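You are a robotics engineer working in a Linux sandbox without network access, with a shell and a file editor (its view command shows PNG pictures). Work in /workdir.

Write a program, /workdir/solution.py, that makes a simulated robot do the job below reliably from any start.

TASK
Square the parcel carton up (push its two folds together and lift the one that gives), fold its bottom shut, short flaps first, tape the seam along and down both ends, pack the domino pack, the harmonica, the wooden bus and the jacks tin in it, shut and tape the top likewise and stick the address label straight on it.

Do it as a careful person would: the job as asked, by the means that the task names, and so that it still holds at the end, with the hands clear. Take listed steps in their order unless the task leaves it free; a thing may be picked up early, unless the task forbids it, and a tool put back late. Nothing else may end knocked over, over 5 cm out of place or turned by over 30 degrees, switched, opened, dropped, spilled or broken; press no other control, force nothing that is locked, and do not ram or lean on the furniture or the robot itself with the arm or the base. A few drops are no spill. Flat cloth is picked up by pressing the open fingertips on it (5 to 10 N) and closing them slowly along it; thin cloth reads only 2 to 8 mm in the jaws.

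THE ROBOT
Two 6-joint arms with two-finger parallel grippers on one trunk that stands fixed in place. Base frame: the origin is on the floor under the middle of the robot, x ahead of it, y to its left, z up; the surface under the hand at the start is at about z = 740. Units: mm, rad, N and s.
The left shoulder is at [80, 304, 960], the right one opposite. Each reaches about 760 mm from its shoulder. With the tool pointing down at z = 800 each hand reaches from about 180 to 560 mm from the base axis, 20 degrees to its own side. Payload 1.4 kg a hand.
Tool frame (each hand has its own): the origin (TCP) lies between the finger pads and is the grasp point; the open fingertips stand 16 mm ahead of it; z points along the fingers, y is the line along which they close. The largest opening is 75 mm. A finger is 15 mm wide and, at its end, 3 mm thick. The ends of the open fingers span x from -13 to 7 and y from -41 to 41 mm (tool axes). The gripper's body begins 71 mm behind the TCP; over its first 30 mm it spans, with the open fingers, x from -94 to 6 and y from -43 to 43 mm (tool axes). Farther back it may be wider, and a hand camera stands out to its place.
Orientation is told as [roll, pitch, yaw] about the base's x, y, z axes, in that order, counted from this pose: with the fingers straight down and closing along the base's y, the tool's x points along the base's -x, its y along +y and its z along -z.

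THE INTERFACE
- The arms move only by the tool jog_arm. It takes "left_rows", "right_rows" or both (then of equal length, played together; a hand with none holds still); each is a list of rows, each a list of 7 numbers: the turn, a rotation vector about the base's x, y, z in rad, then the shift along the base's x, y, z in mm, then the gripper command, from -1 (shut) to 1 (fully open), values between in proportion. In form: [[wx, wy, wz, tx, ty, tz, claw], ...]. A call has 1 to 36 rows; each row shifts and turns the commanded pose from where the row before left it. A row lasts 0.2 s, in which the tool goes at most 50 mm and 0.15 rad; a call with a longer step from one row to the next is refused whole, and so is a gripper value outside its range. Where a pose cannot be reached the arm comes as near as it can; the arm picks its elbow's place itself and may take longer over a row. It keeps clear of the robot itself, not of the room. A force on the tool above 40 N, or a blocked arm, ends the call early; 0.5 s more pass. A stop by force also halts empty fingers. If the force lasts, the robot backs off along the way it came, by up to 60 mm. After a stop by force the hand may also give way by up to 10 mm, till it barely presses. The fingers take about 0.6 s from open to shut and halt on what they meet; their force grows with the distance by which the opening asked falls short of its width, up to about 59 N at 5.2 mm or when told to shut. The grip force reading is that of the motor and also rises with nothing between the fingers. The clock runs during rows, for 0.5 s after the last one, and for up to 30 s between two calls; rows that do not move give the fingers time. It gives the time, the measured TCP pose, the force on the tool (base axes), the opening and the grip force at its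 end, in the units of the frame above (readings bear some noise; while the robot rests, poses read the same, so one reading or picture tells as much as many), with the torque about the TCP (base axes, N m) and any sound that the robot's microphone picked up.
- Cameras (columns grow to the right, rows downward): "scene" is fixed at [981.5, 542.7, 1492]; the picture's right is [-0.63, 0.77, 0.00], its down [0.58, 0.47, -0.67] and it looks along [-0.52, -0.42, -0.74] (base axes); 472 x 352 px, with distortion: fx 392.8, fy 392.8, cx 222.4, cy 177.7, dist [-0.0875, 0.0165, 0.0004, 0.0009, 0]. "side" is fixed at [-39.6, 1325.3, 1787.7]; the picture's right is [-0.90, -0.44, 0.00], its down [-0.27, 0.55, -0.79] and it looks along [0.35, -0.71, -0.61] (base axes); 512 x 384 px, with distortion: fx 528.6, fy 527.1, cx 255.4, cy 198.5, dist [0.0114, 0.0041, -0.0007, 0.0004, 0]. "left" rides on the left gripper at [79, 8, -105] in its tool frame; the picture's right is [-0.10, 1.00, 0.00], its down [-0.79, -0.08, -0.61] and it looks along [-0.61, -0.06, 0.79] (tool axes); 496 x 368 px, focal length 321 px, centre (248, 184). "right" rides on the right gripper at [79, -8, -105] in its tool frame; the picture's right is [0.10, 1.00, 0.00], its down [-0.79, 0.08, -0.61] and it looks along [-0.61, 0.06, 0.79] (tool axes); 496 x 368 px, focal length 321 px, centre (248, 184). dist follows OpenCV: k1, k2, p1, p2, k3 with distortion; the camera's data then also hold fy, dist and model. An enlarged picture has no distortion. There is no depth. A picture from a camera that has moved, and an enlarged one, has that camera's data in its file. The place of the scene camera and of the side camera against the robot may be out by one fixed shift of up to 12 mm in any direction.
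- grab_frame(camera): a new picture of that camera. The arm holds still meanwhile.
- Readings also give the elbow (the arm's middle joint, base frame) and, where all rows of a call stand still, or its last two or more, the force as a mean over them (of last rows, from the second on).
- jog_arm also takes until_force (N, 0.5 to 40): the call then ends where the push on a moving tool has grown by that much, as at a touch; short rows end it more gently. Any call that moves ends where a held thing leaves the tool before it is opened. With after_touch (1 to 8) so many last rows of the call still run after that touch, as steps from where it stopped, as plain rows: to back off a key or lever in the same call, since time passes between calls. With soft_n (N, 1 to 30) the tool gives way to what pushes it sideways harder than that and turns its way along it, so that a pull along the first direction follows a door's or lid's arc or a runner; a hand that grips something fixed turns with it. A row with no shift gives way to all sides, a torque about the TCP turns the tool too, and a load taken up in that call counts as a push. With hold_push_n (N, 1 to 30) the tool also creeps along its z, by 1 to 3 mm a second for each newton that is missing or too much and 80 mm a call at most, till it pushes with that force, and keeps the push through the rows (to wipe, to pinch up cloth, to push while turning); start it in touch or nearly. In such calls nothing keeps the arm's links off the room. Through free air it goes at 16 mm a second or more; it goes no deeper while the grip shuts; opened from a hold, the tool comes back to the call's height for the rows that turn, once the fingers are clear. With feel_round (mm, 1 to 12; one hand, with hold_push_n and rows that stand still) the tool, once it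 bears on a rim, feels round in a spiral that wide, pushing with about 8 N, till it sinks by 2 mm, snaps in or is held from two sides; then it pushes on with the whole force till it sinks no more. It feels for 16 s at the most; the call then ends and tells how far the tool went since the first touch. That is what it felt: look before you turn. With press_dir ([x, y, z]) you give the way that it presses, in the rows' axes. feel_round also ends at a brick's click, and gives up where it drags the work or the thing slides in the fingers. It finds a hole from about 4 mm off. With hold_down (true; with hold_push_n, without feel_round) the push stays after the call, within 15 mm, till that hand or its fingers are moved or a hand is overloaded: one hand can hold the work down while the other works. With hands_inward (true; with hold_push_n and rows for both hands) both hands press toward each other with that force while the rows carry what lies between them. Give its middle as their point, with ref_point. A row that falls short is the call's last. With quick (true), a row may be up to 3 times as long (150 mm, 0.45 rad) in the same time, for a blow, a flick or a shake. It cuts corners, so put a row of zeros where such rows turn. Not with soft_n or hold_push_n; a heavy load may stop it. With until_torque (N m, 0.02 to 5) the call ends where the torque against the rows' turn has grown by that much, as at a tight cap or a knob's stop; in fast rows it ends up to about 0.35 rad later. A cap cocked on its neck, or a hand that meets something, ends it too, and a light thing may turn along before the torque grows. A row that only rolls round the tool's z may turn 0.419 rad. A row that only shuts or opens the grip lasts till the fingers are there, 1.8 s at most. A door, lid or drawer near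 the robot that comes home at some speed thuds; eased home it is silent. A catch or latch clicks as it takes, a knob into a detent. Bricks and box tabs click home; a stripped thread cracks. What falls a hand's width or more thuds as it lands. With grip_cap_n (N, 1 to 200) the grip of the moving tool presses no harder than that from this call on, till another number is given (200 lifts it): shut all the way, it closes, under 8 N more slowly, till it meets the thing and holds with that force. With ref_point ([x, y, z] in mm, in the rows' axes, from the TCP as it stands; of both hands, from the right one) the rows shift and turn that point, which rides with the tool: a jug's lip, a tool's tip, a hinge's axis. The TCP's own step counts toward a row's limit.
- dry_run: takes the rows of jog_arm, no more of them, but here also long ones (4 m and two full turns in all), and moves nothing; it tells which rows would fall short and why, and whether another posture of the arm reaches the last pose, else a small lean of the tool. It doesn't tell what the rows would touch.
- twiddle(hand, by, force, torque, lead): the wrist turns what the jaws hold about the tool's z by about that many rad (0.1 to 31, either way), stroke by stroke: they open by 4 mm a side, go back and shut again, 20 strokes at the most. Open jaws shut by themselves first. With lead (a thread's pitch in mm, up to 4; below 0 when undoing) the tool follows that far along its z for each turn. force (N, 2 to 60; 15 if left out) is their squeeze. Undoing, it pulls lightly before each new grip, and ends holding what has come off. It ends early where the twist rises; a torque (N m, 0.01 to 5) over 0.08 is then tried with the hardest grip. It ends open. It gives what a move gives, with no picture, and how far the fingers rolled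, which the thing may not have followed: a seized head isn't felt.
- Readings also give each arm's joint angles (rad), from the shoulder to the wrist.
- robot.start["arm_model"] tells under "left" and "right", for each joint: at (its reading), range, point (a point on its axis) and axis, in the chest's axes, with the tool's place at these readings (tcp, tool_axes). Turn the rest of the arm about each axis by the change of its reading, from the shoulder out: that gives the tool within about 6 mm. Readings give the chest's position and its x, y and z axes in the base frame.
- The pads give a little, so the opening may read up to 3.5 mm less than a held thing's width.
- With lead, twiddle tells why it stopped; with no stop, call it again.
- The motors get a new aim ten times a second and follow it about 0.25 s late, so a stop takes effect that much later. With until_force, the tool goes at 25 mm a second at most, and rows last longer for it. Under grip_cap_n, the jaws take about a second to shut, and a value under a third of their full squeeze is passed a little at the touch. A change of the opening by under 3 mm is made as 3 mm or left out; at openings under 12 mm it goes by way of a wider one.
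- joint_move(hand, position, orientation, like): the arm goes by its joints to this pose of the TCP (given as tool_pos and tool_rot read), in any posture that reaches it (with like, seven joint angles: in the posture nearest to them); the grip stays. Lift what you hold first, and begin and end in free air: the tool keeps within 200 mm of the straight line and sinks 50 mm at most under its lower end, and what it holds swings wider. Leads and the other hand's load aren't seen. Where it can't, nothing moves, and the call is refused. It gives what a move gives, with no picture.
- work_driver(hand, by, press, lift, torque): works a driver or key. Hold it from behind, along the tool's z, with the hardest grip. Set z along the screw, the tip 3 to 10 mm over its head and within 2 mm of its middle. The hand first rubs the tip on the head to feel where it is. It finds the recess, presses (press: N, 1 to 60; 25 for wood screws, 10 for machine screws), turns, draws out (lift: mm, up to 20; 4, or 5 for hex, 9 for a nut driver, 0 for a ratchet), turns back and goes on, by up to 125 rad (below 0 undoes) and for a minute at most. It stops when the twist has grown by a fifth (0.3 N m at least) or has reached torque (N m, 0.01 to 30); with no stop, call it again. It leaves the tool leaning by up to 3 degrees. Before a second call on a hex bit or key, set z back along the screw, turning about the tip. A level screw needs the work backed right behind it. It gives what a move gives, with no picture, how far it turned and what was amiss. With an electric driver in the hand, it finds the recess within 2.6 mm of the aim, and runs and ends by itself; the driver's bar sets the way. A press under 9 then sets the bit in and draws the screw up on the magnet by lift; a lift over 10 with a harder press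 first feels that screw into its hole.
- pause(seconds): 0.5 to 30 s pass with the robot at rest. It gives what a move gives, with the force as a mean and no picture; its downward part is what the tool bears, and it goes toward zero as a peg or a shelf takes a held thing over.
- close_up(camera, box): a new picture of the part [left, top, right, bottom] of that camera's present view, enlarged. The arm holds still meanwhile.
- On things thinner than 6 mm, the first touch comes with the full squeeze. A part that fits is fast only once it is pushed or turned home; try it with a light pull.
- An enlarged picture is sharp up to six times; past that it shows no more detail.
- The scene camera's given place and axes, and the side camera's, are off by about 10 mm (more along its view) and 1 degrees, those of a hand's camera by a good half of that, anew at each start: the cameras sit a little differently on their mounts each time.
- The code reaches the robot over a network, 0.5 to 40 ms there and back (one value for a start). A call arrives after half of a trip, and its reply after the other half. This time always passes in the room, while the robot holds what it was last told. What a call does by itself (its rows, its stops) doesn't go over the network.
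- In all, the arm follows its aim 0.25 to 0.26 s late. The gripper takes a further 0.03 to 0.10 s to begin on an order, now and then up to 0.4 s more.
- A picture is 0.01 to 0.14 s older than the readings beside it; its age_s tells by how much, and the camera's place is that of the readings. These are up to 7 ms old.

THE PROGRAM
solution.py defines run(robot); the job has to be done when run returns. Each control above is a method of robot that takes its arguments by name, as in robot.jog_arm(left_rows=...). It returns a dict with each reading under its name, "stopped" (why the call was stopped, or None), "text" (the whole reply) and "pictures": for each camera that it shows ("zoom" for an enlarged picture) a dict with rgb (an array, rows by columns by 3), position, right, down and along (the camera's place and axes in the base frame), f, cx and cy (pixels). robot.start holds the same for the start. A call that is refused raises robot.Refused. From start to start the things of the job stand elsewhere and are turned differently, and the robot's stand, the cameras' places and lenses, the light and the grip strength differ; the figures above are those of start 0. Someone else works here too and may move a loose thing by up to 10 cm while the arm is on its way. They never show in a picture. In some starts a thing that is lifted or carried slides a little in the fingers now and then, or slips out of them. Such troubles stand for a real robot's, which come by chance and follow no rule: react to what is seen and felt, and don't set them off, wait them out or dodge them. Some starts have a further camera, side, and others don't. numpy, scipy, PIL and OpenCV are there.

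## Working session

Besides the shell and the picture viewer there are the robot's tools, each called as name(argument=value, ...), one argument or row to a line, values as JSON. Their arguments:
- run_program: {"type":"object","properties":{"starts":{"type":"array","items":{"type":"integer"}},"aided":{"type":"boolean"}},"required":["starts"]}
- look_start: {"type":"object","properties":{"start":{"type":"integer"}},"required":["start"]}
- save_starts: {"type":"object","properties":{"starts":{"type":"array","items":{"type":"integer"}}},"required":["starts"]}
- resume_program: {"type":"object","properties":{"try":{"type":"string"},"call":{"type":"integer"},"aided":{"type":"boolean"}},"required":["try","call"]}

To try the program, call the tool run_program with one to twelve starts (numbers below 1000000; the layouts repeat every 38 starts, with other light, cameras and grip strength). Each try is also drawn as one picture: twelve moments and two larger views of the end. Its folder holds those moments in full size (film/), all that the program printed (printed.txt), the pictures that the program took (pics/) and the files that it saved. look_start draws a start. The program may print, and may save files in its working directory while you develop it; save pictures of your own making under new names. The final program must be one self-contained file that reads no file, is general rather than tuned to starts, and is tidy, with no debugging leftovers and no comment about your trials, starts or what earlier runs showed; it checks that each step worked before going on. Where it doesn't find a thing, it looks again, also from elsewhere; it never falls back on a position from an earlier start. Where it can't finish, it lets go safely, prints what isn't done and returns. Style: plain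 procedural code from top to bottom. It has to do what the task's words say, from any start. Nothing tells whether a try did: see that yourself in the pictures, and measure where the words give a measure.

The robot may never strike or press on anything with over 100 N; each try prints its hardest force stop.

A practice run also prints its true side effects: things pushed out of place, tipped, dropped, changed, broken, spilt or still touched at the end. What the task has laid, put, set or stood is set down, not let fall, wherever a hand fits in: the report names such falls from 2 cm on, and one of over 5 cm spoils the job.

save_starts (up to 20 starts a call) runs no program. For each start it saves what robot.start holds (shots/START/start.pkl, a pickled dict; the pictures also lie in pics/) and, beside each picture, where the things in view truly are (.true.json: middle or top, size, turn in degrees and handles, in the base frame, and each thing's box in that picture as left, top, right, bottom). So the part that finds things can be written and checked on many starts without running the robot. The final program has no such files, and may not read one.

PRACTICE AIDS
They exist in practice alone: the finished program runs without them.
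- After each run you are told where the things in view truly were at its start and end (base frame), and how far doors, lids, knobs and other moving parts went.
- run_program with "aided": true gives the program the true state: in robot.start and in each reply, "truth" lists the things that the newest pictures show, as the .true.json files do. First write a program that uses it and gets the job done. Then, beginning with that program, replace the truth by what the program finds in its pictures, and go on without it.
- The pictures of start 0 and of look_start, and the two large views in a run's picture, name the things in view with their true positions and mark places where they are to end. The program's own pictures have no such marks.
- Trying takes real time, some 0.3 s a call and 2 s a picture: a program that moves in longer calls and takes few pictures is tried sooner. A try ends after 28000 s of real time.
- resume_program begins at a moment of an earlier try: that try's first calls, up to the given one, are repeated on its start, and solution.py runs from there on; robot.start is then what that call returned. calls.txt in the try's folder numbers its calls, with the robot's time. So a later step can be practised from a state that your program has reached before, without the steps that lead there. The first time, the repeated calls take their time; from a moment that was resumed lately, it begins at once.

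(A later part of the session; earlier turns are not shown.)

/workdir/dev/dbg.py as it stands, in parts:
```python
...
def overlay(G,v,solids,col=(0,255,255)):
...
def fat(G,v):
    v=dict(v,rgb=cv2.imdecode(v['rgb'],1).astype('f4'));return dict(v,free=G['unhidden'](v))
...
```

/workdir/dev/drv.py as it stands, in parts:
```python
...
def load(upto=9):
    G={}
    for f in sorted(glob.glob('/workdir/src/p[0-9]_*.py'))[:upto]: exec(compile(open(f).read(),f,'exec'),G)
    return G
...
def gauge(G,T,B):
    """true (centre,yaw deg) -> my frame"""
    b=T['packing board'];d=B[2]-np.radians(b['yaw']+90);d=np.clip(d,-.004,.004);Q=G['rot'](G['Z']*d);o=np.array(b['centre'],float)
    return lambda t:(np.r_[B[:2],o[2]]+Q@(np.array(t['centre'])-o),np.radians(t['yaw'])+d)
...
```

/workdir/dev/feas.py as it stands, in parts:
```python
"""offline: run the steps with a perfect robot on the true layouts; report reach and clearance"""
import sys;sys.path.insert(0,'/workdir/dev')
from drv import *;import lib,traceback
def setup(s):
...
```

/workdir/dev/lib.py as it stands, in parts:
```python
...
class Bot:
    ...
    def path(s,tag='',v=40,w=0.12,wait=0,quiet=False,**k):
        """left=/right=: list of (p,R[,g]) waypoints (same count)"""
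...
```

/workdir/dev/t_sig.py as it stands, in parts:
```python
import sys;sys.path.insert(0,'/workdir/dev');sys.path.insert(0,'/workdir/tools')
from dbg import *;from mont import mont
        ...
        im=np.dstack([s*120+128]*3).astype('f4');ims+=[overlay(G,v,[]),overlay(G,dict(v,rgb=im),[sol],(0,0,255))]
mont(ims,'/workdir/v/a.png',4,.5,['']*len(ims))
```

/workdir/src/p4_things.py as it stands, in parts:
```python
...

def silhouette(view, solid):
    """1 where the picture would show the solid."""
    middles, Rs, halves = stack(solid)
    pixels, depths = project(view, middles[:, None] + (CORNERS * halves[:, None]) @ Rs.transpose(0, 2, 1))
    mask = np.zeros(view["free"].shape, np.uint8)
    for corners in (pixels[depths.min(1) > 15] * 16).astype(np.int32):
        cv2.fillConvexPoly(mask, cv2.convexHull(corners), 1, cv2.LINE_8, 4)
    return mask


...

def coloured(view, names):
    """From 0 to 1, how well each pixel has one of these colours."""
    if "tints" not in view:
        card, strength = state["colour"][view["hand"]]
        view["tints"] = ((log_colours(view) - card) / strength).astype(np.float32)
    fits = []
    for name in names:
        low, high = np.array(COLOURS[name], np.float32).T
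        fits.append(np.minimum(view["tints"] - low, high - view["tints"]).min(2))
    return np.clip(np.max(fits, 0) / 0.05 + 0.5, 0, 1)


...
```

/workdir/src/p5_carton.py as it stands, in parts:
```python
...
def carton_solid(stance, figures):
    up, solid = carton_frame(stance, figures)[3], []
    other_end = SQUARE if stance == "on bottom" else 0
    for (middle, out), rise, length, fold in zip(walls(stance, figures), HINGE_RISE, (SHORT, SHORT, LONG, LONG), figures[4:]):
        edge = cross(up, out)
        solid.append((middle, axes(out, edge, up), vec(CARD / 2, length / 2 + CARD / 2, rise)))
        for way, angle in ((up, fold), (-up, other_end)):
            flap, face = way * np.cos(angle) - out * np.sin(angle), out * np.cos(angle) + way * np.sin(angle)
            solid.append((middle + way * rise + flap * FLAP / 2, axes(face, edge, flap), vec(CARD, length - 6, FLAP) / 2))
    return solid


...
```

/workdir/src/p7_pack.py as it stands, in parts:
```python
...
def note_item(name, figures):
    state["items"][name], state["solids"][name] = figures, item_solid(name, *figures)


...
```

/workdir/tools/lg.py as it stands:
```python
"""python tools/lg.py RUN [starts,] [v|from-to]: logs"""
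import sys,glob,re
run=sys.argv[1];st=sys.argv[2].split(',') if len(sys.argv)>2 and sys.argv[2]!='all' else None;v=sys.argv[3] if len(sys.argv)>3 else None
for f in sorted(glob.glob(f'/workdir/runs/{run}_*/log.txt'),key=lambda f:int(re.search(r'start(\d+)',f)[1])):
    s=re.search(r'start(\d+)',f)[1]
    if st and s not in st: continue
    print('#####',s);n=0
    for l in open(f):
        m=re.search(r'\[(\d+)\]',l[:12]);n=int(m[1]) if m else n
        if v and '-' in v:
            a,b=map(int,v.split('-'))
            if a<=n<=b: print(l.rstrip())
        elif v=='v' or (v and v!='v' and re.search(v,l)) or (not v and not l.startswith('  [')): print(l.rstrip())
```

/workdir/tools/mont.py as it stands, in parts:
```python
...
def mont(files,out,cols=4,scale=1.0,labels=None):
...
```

```bash
cd /workdir; python3 tools/lg.py 089 0,8 '^\[' | cut -c1-110; python3 tools/lg.py 089 12 144-156 | cut -c1-250; python3 tools/lg.py 089 34 | sed -n '/pack the harm/,$p' | grep -v '^  File\|^    ' | sed 's/on bottom//; s/ wz 1.00//' | cut -c1-240
```

```text
##### 0
[30] survey q0.67 board [505.1  74.6   0. ] flat [506.4  75.6   0. ]
[32] harmonica q0.24 at [341.6 410.9] 18.7 err [ 25.9 157.6] -88.1 tilt 17
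[32] domino pack q0.70 at [342.6 417.9] 25.2 err [-0.7 -2.2] 1.4 tilt 0
[32] jacks tin q0.81 at [463.8 352.1] 140.1 err [ 1.7 -2.7] 39.3 tilt 0
[34] harmonica q0.68 at [307.4 256. ] 108.1 err [-8.4  2.8] 1.3 tilt 17
[36] wooden bus q0.57 at [ 617.6 -329.4] 179.6 err [0.8 0.3] -0.2 tilt 0
[39] harmonica q0.75 at [315.2 242.6] 107.6 err [ -0.5 -10.6] 0.8 tilt 17
[41] harmonica q0.65 at [309.1 259.9] 107.9 err [-6.6  6.6] 1.1 tilt 17
[43] harmonica q0.80 at [314.8 243.9] 107.9 err [-1.  -9.3] 1.1 tilt 17
[45] harmonica q0.67 at [308.5 262.3] 108.2 err [-7.2  9. ] 1.4 tilt 17
[47] harmonica q0.82 at [315.1 243.5] 108.0 err [-0.7 -9.8] 1.2 tilt 17
[49] harmonica q0.65 at [309.2 259.9] 107.9 err [-6.5  6.7] 1.1 tilt 17
##### 8
[30] survey q0.53 board [447.3 -67.3  -0. ] flat [448.1 -67.9  -0. ]
[32] harmonica q0.17 at [351.  333.6] 156.0 err [ 57.4 314.3] 59.2 tilt 0
[32] domino pack q0.72 at [350.  336.2] 163.7 err [-0.9 -0.9] -1.0 tilt 0
[32] jacks tin q0.79 at [467.9 355.8] 45.0 err [ 0.9 -0.8] 62.2 tilt 0
[34] harmonica q0.76 at [293.   16.4] 97.0 err [-0.6 -2.9] 0.2 tilt 0
[36] wooden bus q0.12 at [ 559.5 -518.3] 137.6 err [ 2.  -3.5] -1.2 tilt 0
[38] wooden bus q0.14 at [ 560.8 -516.3] 136.6 err [ 3.3 -1.5] -2.1 tilt 0
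[40] wooden bus q0.23 at [ 561.5 -517.5] 136.7 err [ 4.  -2.7] -2.1 tilt 0
[42] wooden bus q0.23 at [ 561.7 -517.4] 136.9 err [ 4.1 -2.6] -1.9 tilt 0
[44] wooden bus q0.24 at [ 561.5 -517.7] 136.7 err [ 4.  -2.9] -2.1 tilt 0
[46] wooden bus q0.24 at [ 561.5 -517.7] 136.7 err [ 4.  -2.9] -2.1 tilt 0
##### 12
[144] held gun q0.87 [-2.9  0.5  4.1] [-0.7  1.2 -0.4] err centre [7.6 8.3 1. ] handle [7.8 8.8 0.7] tilt 0.3
  [145] r r [ 497.  -19. 1066.] F[ 5.  1. -3.] w21.8
  [146] r r [ 497.  -19. 1066.] F[-1.  1. -4.] w21.8
  [147] r r [ 490.  -22. 1066.] F[10.  4. -2.] w21.8
[147] roller q0.00 along -125.1 side -2.5 up -42.9 psi 0.38 roll -0.01 yaw 0.01
  [148] r r [ 475.  -28. 1103.] F[ 5.  0. -1.] w21.8  heard: rip
[148] roller q0.00 along -120.0 side 1.7 up -3.2 psi 0.43 roll 0.00 yaw -0.00
  [149] r r [ 397.  -56. 1098.] F[3. 1. 4.] w21.8  heard: rip, rip
[149] roller q0.00 along -67.8 side 1.9 up 1.9 psi 0.60 roll 0.00 yaw -0.00
  [150] l l [351. -89. 943.] F[ 1. -0. -2.] w75.0
  [151] l l [416.  -8. 924.] F[-0. -1.  2.] w0.0
  [152] l l [411.  -4. 914.] F[-1.  0. 20.] w0.0
  [153] r r [ 204. -125. 1079.] F[ 1. -0.  3.] w21.8  heard: rip, rip, rip, rip, rip
  [154] r r [ 183. -133. 1065.] F[ 0.  1. -3.] w21.8
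[154] roller q0.00 along 131.5 side 5.8 up -15.0 psi 0.76 roll 0.04 yaw -0.02
  [155] r r [ 163. -138. 1067.] F[ 0. -1. -5.] w21.8  right hand out of reach, approached as far as the arm can: row 5 (row 5: joint 4 at its end (1 is at the shoulder); short by 4.0 mm and 0.017 rad)
ne 134, in tape_seam
    roll((wall - 13, ROLLER_RADIUS, 0.9, 1, 3), (wall - 1, 5, NEAR_SLANT, 1), (wall, -12, NEAR_SLANT, -2, 1), (wall, -30, NEAR_SLANT, -4, 1),
    ~~~~^^^^^^^^^^^^^^^^^^^^^^^^^^^^^^^^^^^^^^^^^^^^^^^^^^^^^^^^^^^^^^^^^^^^^^^^^^^^^^^^^^^^^^^^^^^^^^^^^^^^^^^^^^^^^^^^^^^^^^^^^^^^^^^^^^^^^
         (wall, TAPE_END, NEAR_SLANT, -4, 1))
         ^^^^^^^^^^^^^^^^^^^^^^^^^^^^^^^^^^^^
  File "/workdir/src/p6_tape.py", line 110, in roll
    move({"right": [rolling(*step) for step in steps]}, speed, 0.06, wait=1)
    ~~~~^^^^^^^^^^^^^^^^^^^^^^^^^^^^^^^^^^^^^^^^^^^^^^^^^^^^^^^^^^^^^^^^^^^^
  File "/workdir/src/p1_core.py", line 359, in move
    return play(stations, speed, spin, wait, **options)
  File "/workdir/src/p1_core.py", line 342, in play
    raise RuntimeError(f"a move was cut short ({reply['stopped'] or 'out of reach'})")
RuntimeError: a move was cut short (out of reach)

=== [188] pack the harmonica  t=544 real=657 cpu=37
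[191] harmonica q0.68 at [374.1 186.6] 64.9 err [ 0.3 -7.1] -0.2 tilt 0
[199] held harmonica q0.67 err [15.3 -3.2 -9.1] tilt 19/18
[208] carton q0.71 [('har',[-10,-40,-31],1,3)]  [400.4  -4.3] 14.1 sh 93.1 fl [-1.  5.  1.  2.] | err [ 0.3 -0.8 -0.1] -0.6 TRUE sh 87.4 fl [1, 0, 2, 1]
=== [208] pack the wooden bus  t=591 real=694 cpu=40
[212] wooden bus q0.58 at [ 547.2 -504.9] 2.4 err [ 1.5 -4. ] 0.2 tilt 0
[226] wooden bus q0.69 at [ 376.5 -309.8] 95.0 err [-1.7 -1.5] 0.8 tilt 0
[234] held wooden bus q0.76 err [ 7.   3.3 -6.5] tilt 22/19
[243] carton q0.70 [('har',[-10,-39,-31],1,3),('woo',[-3,40,-28],0,0)]  [400.1  -3.6] 14.5 sh 92.6 fl [-2.  4.  1.  2.] | err [ 0.  -0.1 -0.2] -0.1 TRUE sh 87.4 fl [1, 0, 2, 1]
=== [243] pack the domino pack  t=672 real=765 cpu=45
[246] domino pack q0.72 at [376.7 314.4] 41.7 err [3.3 0.7] -0.4 tilt 0
[253] held domino pack q0.72 err [ 2.2 -1.7  0.4] tilt 14/12
[262] carton q0.68 [('dom',[2,1,-26],0,0),('har',[-10,-39,-31],1,3),('woo',[-3,45,-28],1,0)]  [399.9  -4.6] 14.0 sh 93.1 fl [-1.  4.  1.  2.] | err [-0.2 -1.  -0.2] -0.6 TRUE sh 87.4 fl [1, 0, 2, 1]
=== [262] pack the jacks tin  t=718 real=805 cpu=47
[265] jacks tin q0.81 at [474.9 207.4] 172.2 err [3.1 0.4] 72.1 tilt 0
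[273] jacks tin q0.64 at [519.9 210.5] 168.3 err [4.2 0.5] 71.2 tilt 0
[275] jacks tin q0.53 at [518.9 208.6] 180.9 err [ 3.2 -1.5] 83.7 tilt 0
[288] jacks tin q0.90 at [378.9 198.3] 147.0 err [ 2.1 -0.4] -21.2 tilt 0
[295] held jacks tin q0.88 err [ 3.4 -2.7 -0.6] tilt 12/13
[304] carton q0.66 [('dom',[1,1,-26],0,0),('har',[-10,-40,-31],1,3),('woo',[-3,45,-28],1,0),('jac',[5,-3,2],70,0)]  [399.9  -4.3] 14.3 sh 92.8 fl [-2.  3.  2.  2.] | err [-0.2 -0.8 -0.1] -0.4 TRUE sh 87.4 fl [1, 0, 2, 1]
=== [304] turn the carton for folding  t=814 real=903 cpu=58
[314] carton q0.64 [('dom',[1,1,-26],0,0),('har',[-10,-40,-31],1,3),('woo',[-3,45,-28],2,0),('jac',[5,-2,2],70,0)]  [427.7 -25.6] 88.7 sh 93.1 fl [ 0.  2. -0.  4.] | err [ 2.8 -0.6 -0.1] -0.2 TRUE sh 87.4 fl [1, 0, 0, 1]
=== [314] fold the top's short flaps  t=842 real=934 cpu=60
[322] carton q0.80 [('dom',[1,0,-26],0,0),('har',[-10,-40,-31],0,3),('woo',[-3,45,-28],1,0),('jac',[5,-3,2],69,0)]  [426.4 -26.4] 88.9 sh 92.8 fl [100.  86.  -1.   1.] | err [ 1.9 -1.2 -0.1] -0.2 TRUE sh 87.4 fl [93, 94, 0, 0]
=== [322] turn the carton for taping again  t=875 real=977 cpu=62
[332] carton q0.70 [('dom',[1,1,-26],0,0),('har',[-10,-40,-31],1,3),('woo',[-4,46,-28],1,0),('jac',[5,-2,2],70,0)]  [445.8 -82.3] 15.1 sh 93.5 fl [100.  87.  -1.   2.] | err [-0.3 -1.1 -0.2] -0.5 TRUE sh 87.4 fl [93, 93, 1, 0]
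=== [332] fold the top's long flaps  t=907 real=1014 cpu=64
[343] carton q0.60 [('dom',[1,1,-26],0,0),('har',[-11,-39,-31],1,3),('woo',[-4,46,-28],1,0),('jac',[5,-2,2],70,0)]  [444.1 -83.2] 16.9 sh 96.3 fl [100.  87.  57.   4.] | err [-3.9 -2.  -0.2] 0.5 TRUE sh 87.4 fl [92, 93, 52, 0]
[353] carton q0.66 [('dom',[2,1,-26],0,0),('har',[-10,-40,-31],0,3),('woo',[-3,45,-28],1,0),('jac',[5,-3,2],69,0)]  [445.3 -85.5] 18.4 sh 95.6 fl [100.  87.  54.  49.] | err [-2.7 -2.1 -0.2] 0.4 TRUE sh 87.4 fl [92, 93, 52, 52]
=== [353] tape the top  t=984 real=1112 cpu=69
[360] gun q0.83 [ 493.7 -376.4    0. ]
[367] held gun q0.87 [-0.1 -1.7  7. ] [-0.2  0.2  0.7] err centre [ 4.6  2.2 -4.4] handle [ 4.9  2.2 -3.6] tilt 0.2
Traceback (most recent call last):
RuntimeError: the right hand cannot reach [538. -56. 992.]
```

```bash
cd /workdir; export OMP_NUM_THREADS=1; cat > dev/t_item.py <<'E'
import sys;sys.path.insert(0,'/workdir/dev');sys.path.insert(0,'/workdir/tools')
from dbg import *;from mont import mont
G=load();ims=[]
for a in sys.argv[1:]:
    r,s,n,k=a.replace(':','_').split('_')
    R=pickle.load(open(glob.glob(f'/workdir/runs/{r}_start{s}/rep/{int(n):03d}_*{k}*.pkl')[0],'rb'));G['state'].update(R['state'])
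    v=fat(G,R['views'][-1]);name=R['tag'].replace('held ','');sol=R['found'] if 'held' in R['tag'] else G['item_solid'](name,*R['found'])
    s=G['item_signal'](name,v) if 'item_signal' in G else G['signal'](v,[G['ITEMS'][name][1]])
    px,d=G['project'](v,sol[0][0]);h=int(75*321/d);u,w=px.astype(int)
    for im in(overlay(G,v,[]),overlay(G,dict(v,rgb=np.dstack([s*120+128]*3)),[sol],(0,0,255))):
        ims.append(cv2.resize(np.pad(im,((400,400),(400,400),(0,0)))[400+w-h:400+w+h,400+u-h:400+u+h],(160,160),interpolation=cv2.INTER_AREA))
mont(ims,'/workdir/v/a.png',6,1,['']*len(ims))
E
timeout 100 python3 dev/t_item.py 089_0:39:harm 089_0:41:harm 089_34:191:harm 089_34:199:harm 089_8:36:bus 089_34:212:bus 089_34:234:bus 089_34:246:dom 089_34:275:tin; python3 tools/lg.py 089 34 265-281 | cut -c1-120
```

```text
##### 34
[265] jacks tin q0.81 at [474.9 207.4] 172.2 err [3.1 0.4] 72.1 tilt 0
  [266] l l [465. 209. 802.] F[-2.  1.  1.] w75.1
  [267] l l [465. 208. 801.] F[0. 0. 0.] w75.1
  [268] l l [474. 207. 771.] F[-2.  0.  0.] w75.1
  [269] l l [476. 207. 771.] F[-0.  0.  1.] w0.0
  [270] l l [475. 207. 771.] F[ 1. -0.  0.] w75.1
  [271] l l [460. 206. 825.] F[ 1. -0. -1.] w75.1
  [272] l l [448. 217. 864.] F[ 1. -1. -1.] w75.1
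[273] jacks tin q0.64 at [519.9 210.5] 168.3 err [4.2 0.5] 71.2 tilt 0
  [274] l l [457. 184. 836.] F[-2.  2.  0.] w75.1
[275] jacks tin q0.53 at [518.9 208.6] 180.9 err [ 3.2 -1.5] 83.7 tilt 0
  [276] l l [495. 200. 789.] F[-2. -0.  1.] w75.1
  [277] l l [499. 198. 790.] F[-2. -0.  0.] w75.1
  [278] l l [519. 209. 763.] F[-3.  1.  0.] w75.1
  [279] l l [520. 208. 762.] F[-1. -1.  2.] w51.1
  [280] l l [481. 191. 804.] F[ 2. -0. -2.] w51.1
  [281] l l [376. 238. 806.] F[ 0.  0. -1.] w51.1
```

View /workdir/v/a.png

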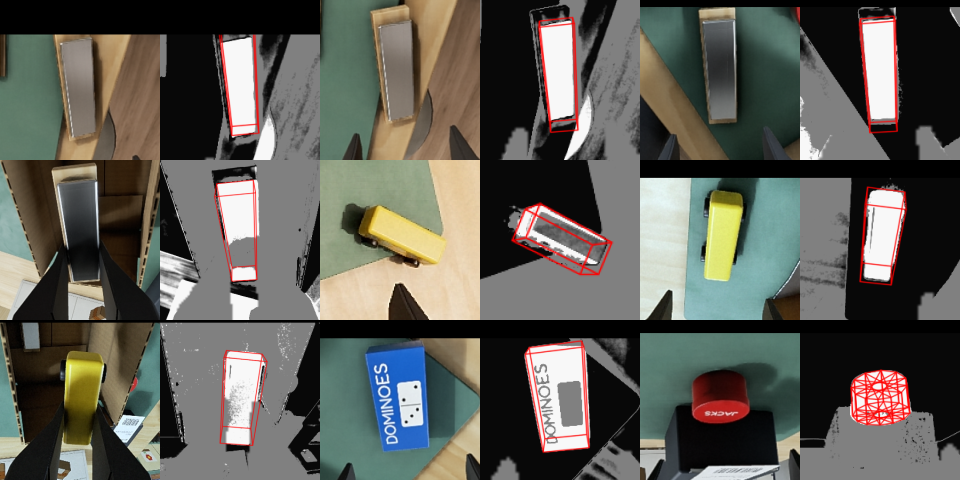

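```bash
cd /workdir; export OMP_NUM_THREADS=1; cat > dev/t_tint.py <<'E'
import sys;sys.path.insert(0,'/workdir/dev')
from dbg import *
G=load();name=sys.argv[1]
for f in sorted(glob.glob('/workdir/runs/0*/rep/*_%s.pkl'%name.replace(' ','_'))):
    R=pickle.load(open(f,'rb'));G['state'].update(R['state'])
    if name not in R['T'] or 'held' in f or len(R['views'])>1: continue
    v=fat(G,R['views'][-1]);c,y=gauge(G,R['all'],G['state']['board'])(R['T'][name]);h=G['ITEMS'][name][0]/2
    m=(G['silhouette'](v,[(c+[0,0,h[2]],G['rot'](G['Z']*y),h*[.7,.5,0])])>0)&(v['free']>.9)
    G['coloured'](v,['card']);t=v['tints']
    if m.sum()>20: print(f[14:-4][:22],np.percentile(t[m],[5,50,95],axis=0).T.round(2).tolist(),v['rgb'][m].mean(0).round())
E
timeout 100 python3 dev/t_tint.py "wooden bus"; timeout 100 python3 dev/t_tint.py harmonica
```

```text
089_start0/rep/036_woo [[-0.18, -0.17, -0.16], [-0.46, -0.41, -0.27], [0.51, 0.52, 0.53]] [252. 231. 108.]
089_start12/rep/035_wo [[-0.17, -0.16, -0.15], [-0.32, -0.2, -0.11], [0.42, 0.44, 0.45]] [234. 214. 115.]
089_start34/rep/037_wo [[-0.15, -0.14, -0.12], [-0.55, -0.26, -0.17], [0.45, 0.49, 0.5]] [233. 242. 139.]
089_start34/rep/212_wo [[-0.14, -0.13, -0.11], [-0.69, -0.44, -0.39], [0.39, 0.44, 0.46]] [225. 231. 110.]
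089_start34/rep/226_wo [[-0.13, -0.12, -0.11], [-0.67, -0.58, -0.41], [0.42, 0.44, 0.45]] [226. 231. 101.]
089_start8/rep/036_woo [[-0.22, -0.21, -0.2], [-0.02, 0.08, 0.17], [0.41, 0.43, 0.45]] [239. 219. 144.]
089_start0/rep/039_har [[-0.19, -0.17, -0.16], [0.31, 0.32, 0.36], [-0.21, -0.11, 0.08]] [133. 123. 113.]
089_start0/rep/041_har [[-0.19, -0.17, -0.16], [0.31, 0.32, 0.35], [-0.2, -0.11, 0.02]] [129. 119. 109.]
089_start0/rep/043_har [[-0.2, -0.17, -0.16], [0.31, 0.33, 0.36], [-0.21, -0.13, 0.06]] [132. 122. 113.]
089_start0/rep/045_har [[-0.19, -0.17, -0.16], [0.31, 0.32, 0.35], [-0.1, -0.01, 0.13]] [143. 132. 121.]
089_start0/rep/047_har [[-0.2, -0.18, -0.16], [0.31, 0.33, 0.36], [-0.17, -0.09, 0.11]] [138. 128. 119.]
089_start0/rep/049_har [[-0.19, -0.17, -0.16], [0.31, 0.32, 0.35], [-0.08, 0.01, 0.15]] [146. 134. 123.]
089_start12/rep/033_ha [[-0.23, -0.22, -0.22], [0.36, 0.37, 0.37], [0.35, 0.39, 0.43]] [188. 175. 163.]
089_start34/rep/032_ha [[-0.22, -0.21, -0.21], [0.36, 0.37, 0.37], [0.3, 0.32, 0.36]] [192. 199. 203.]
089_start34/rep/040_ha [[-0.23, -0.22, -0.21], [0.37, 0.38, 0.38], [-0.33, -0.12, 0.36]] [134. 140. 144.]
089_start34/rep/191_ha [[-0.22, -0.2, -0.19], [0.33, 0.35, 0.38], [-1.11, -0.76, -0.19]] [68. 70. 70.]
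```

```bash
cd /workdir/dev; export OMP_NUM_THREADS=1; cat > t_tape.py <<'E'
from feas import *
G,S,W,T=setup(12);vec=G['vec'];Wl=G['ROLLER_AT_WALL'];E=G['TAPE_END'];tool=G['hand_balls']('right',22)
def m(place,h,ih,*st):
    q,mg=G['motor_joints']('right',G['roller_pose'](vec(*place[:2],h),-G['heading'](place[2]),ih,*st)[0])
    return mg*100,G['own_room']('right',q,G['arm_balls']('right',q,tool))
for gx,pit in((-48,.5),(-48,.35),(-48,.2),(-48,.65),(-70,.5),(-70,.3),(-70,.7),(-95,.5)):
  Rg=G['pointing'](0,pit);ih=Rg.T@-vec(gx,-17.5,-4),Rg.T
  for h in(918,844):
    o=[]
    for y in(-110,-70,-35):
        res=[]
        for x in range(380,471,10):
            for yaw in np.arange(-.2,.6,.05):
                pl=vec(x,y,yaw);a=[m(pl,h,ih,*s) for s in((-Wl-15,E,.35),(-Wl-8,10,.4),(Wl,8,.86),(Wl,E,.86),(Wl,E,.62))]
                res.append((min(min(u,v+15) for u,v in a),x,yaw))
        b=max(res);o.append('%.0f@(%d,%.2f) n%d'%(*b,sum(r[0]>3 for r in res)))
    print(gx,pit,h,*o,sep=' | ')
E
timeout 500 python3 t_tape.py
```

```text
-48 | 0.5 | 918 | 29@(400,0.15) n41 | 31@(380,0.25) n39 | 27@(390,0.30) n28
-48 | 0.5 | 844 | 18@(460,0.15) n12 | 18@(440,0.25) n18 | 17@(410,0.35) n20
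-48 | 0.35 | 918 | 23@(440,0.10) n40 | 25@(410,0.20) n33 | 25@(390,0.30) n26
-48 | 0.35 | 844 | 16@(470,0.10) n8 | 16@(450,0.20) n12 | 15@(420,0.30) n17
-48 | 0.2 | 918 | 16@(440,0.05) n23 | 18@(460,0.10) n22 | 18@(430,0.20) n19
-48 | 0.2 | 844 | 10@(460,0.10) n4 | 14@(460,0.15) n8 | 13@(430,0.25) n15
-48 | 0.65 | 918 | 33@(390,0.15) n39 | 33@(380,0.25) n36 | 28@(380,0.30) n25
-48 | 0.65 | 844 | 20@(450,0.20) n17 | 19@(430,0.30) n22 | 21@(410,0.40) n27
-70 | 0.5 | 918 | 32@(400,0.10) n32 | 30@(400,0.20) n30 | 30@(380,0.30) n23
-70 | 0.5 | 844 | 20@(460,0.15) n12 | 19@(440,0.25) n15 | 19@(410,0.35) n18
-70 | 0.3 | 918 | 23@(450,0.05) n28 | 22@(430,0.15) n28 | 23@(410,0.25) n21
-70 | 0.3 | 844 | 18@(470,0.10) n7 | 18@(450,0.20) n8 | 18@(420,0.30) n12
-70 | 0.7 | 918 | 25@(440,0.05) n23 | 25@(400,0.20) n22 | 23@(380,0.30) n13
-70 | 0.7 | 844 | 22@(450,0.20) n18 | 21@(430,0.30) n26 | 23@(410,0.40) n35
-95 | 0.5 | 918 | 28@(400,0.10) n22 | 27@(390,0.20) n23 | 29@(390,0.25) n16
-95 | 0.5 | 844 | 23@(460,0.15) n12 | 23@(440,0.25) n15 | 23@(410,0.35) n18
```

```bash
cd /workdir; export OMP_NUM_THREADS=1; python3 tools/lg.py 089 34 325-330 | cut -c1-120; cd dev; cat > t_ret.py <<'E'
from feas import *
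G=load();S=G['state']
for n in (322,):
    st,name,d=pickle.load(open(f'/workdir/runs/089_start34/ck/{n}.pkl','rb'));S.update(st);pl=G['taping_place']();print(pl*[1,1,100],pl[:2]+76.75*G['cross'](G['heading'](pl[2]),G['Z'])[:2])
E
timeout 100 python3 t_ret.py
```

```text
##### 34
  [325] r r [501. -15. 890.] F[-2. -1.  0.] w41.4
  [326] r r [502. -16. 888.] F[-1.  0.  1.] w2.6
  [327] r r [ 480. -153.  888.] F[3. 0. 1.] w2.6
  [328] r r [ 479. -152.  888.] F[ 1.  1. -0.] w41.8
  [329] r r [ 440. -159.  932.] F[ 0.  0. -1.] w41.8
  [330] lr l [ 375.   63. 1070.] F[ 0.  1. -1.] w75.1 r [ 386. -225. 1070.] F[2. 1. 1.] w74.7
[455. -80.  23.] [ 472.5 -154.7]
```

```bash
cd /workdir/dev; export OMP_NUM_THREADS=1; cat > t_tape.py <<'E'
from feas import *
from scipy.ndimage import distance_transform_edt as edt
G,S,W,T=setup(12);vec=G['vec'];Wl=G['ROLLER_AT_WALL'];E=G['TAPE_END'];tool=G['hand_balls']('right',22)
def m(place,h,ih,*st):
    q,mg=G['motor_joints']('right',G['roller_pose'](vec(*place[:2],h),-G['heading'](place[2]),ih,*st)[0])
    return mg>-.01 and (st[0]<0 or st[1]>0 or G['own_room']('right',q,G['arm_balls']('right',q,tool))>-10)
xs,ys,ws=np.arange(370,481,8),np.arange(-170,-9,10),np.arange(-.1,.66,.05)
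def job(a):
  gx,pit,E=a;Rg=G['pointing'](0,pit);ih=Rg.T@-vec(gx,-17.5,-4),Rg.T;o=''
  for h in(918,844):
    F=np.array([[[all(m(vec(x,y,w),h,ih,*s) for s in((-Wl-12,E,.38),(Wl,8,.87),(Wl,E,.87),(Wl,E,.62))) for w in ws] for y in ys] for x in xs])
    D=edt(np.pad(F,1),sampling=(8,10,8))[1:-1,1:-1,1:-1]-4;o+=f' || {h}'
    for y in(-130,-110,-70,-30):
        d=D[:,list(ys).index(y)];i,k=np.unravel_index(d.argmax(),d.shape);o+=' %.0f@(%d,%.2f)'%(d.max(),xs[i],ws[k])
  return f'{a}'+o
from multiprocessing import Pool
for o in Pool(2).imap(job,[(-48,.5,-43),(-48,.65,-43),(-48,.8,-43),(-70,.65,-43),(-70,.8,-43),(-48,.35,-43)]): print(o)
E
timeout 500 python3 t_tape.py
```

```text
(-48, 0.5, -43) || 918 20@(434,0.00) 20@(426,0.05) 21@(402,0.20) 19@(386,0.30) || 844 9@(466,0.10) 9@(458,0.15) 11@(442,0.25) 11@(410,0.35)
(-48, 0.65, -43) || 918 22@(434,0.05) 21@(426,0.10) 21@(410,0.20) 20@(386,0.30) || 844 12@(466,0.10) 12@(458,0.15) 14@(442,0.25) 14@(410,0.40)
(-48, 0.8, -43) || 918 21@(434,0.10) 19@(426,0.15) 21@(402,0.25) 16@(386,0.35) || 844 14@(458,0.15) 19@(458,0.20) 20@(450,0.15) 21@(434,0.25)
(-70, 0.65, -43) || 918 16@(458,0.00) 16@(434,0.10) 16@(410,0.20) 16@(386,0.30) || 844 12@(466,0.10) 14@(458,0.15) 16@(450,0.20) 16@(426,0.30)
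(-70, 0.8, -43) || 918 14@(442,0.10) 14@(434,0.15) 14@(402,0.25) 14@(386,0.35) || 844 12@(466,0.10) 14@(458,0.15) 19@(450,0.20) 19@(426,0.30)
(-48, 0.35, -43) || 918 20@(442,0.00) 16@(434,0.05) 16@(418,0.15) 15@(394,0.25) || 844 4@(418,0.05) 11@(466,0.10) 7@(442,0.20) 12@(466,0.15)
```

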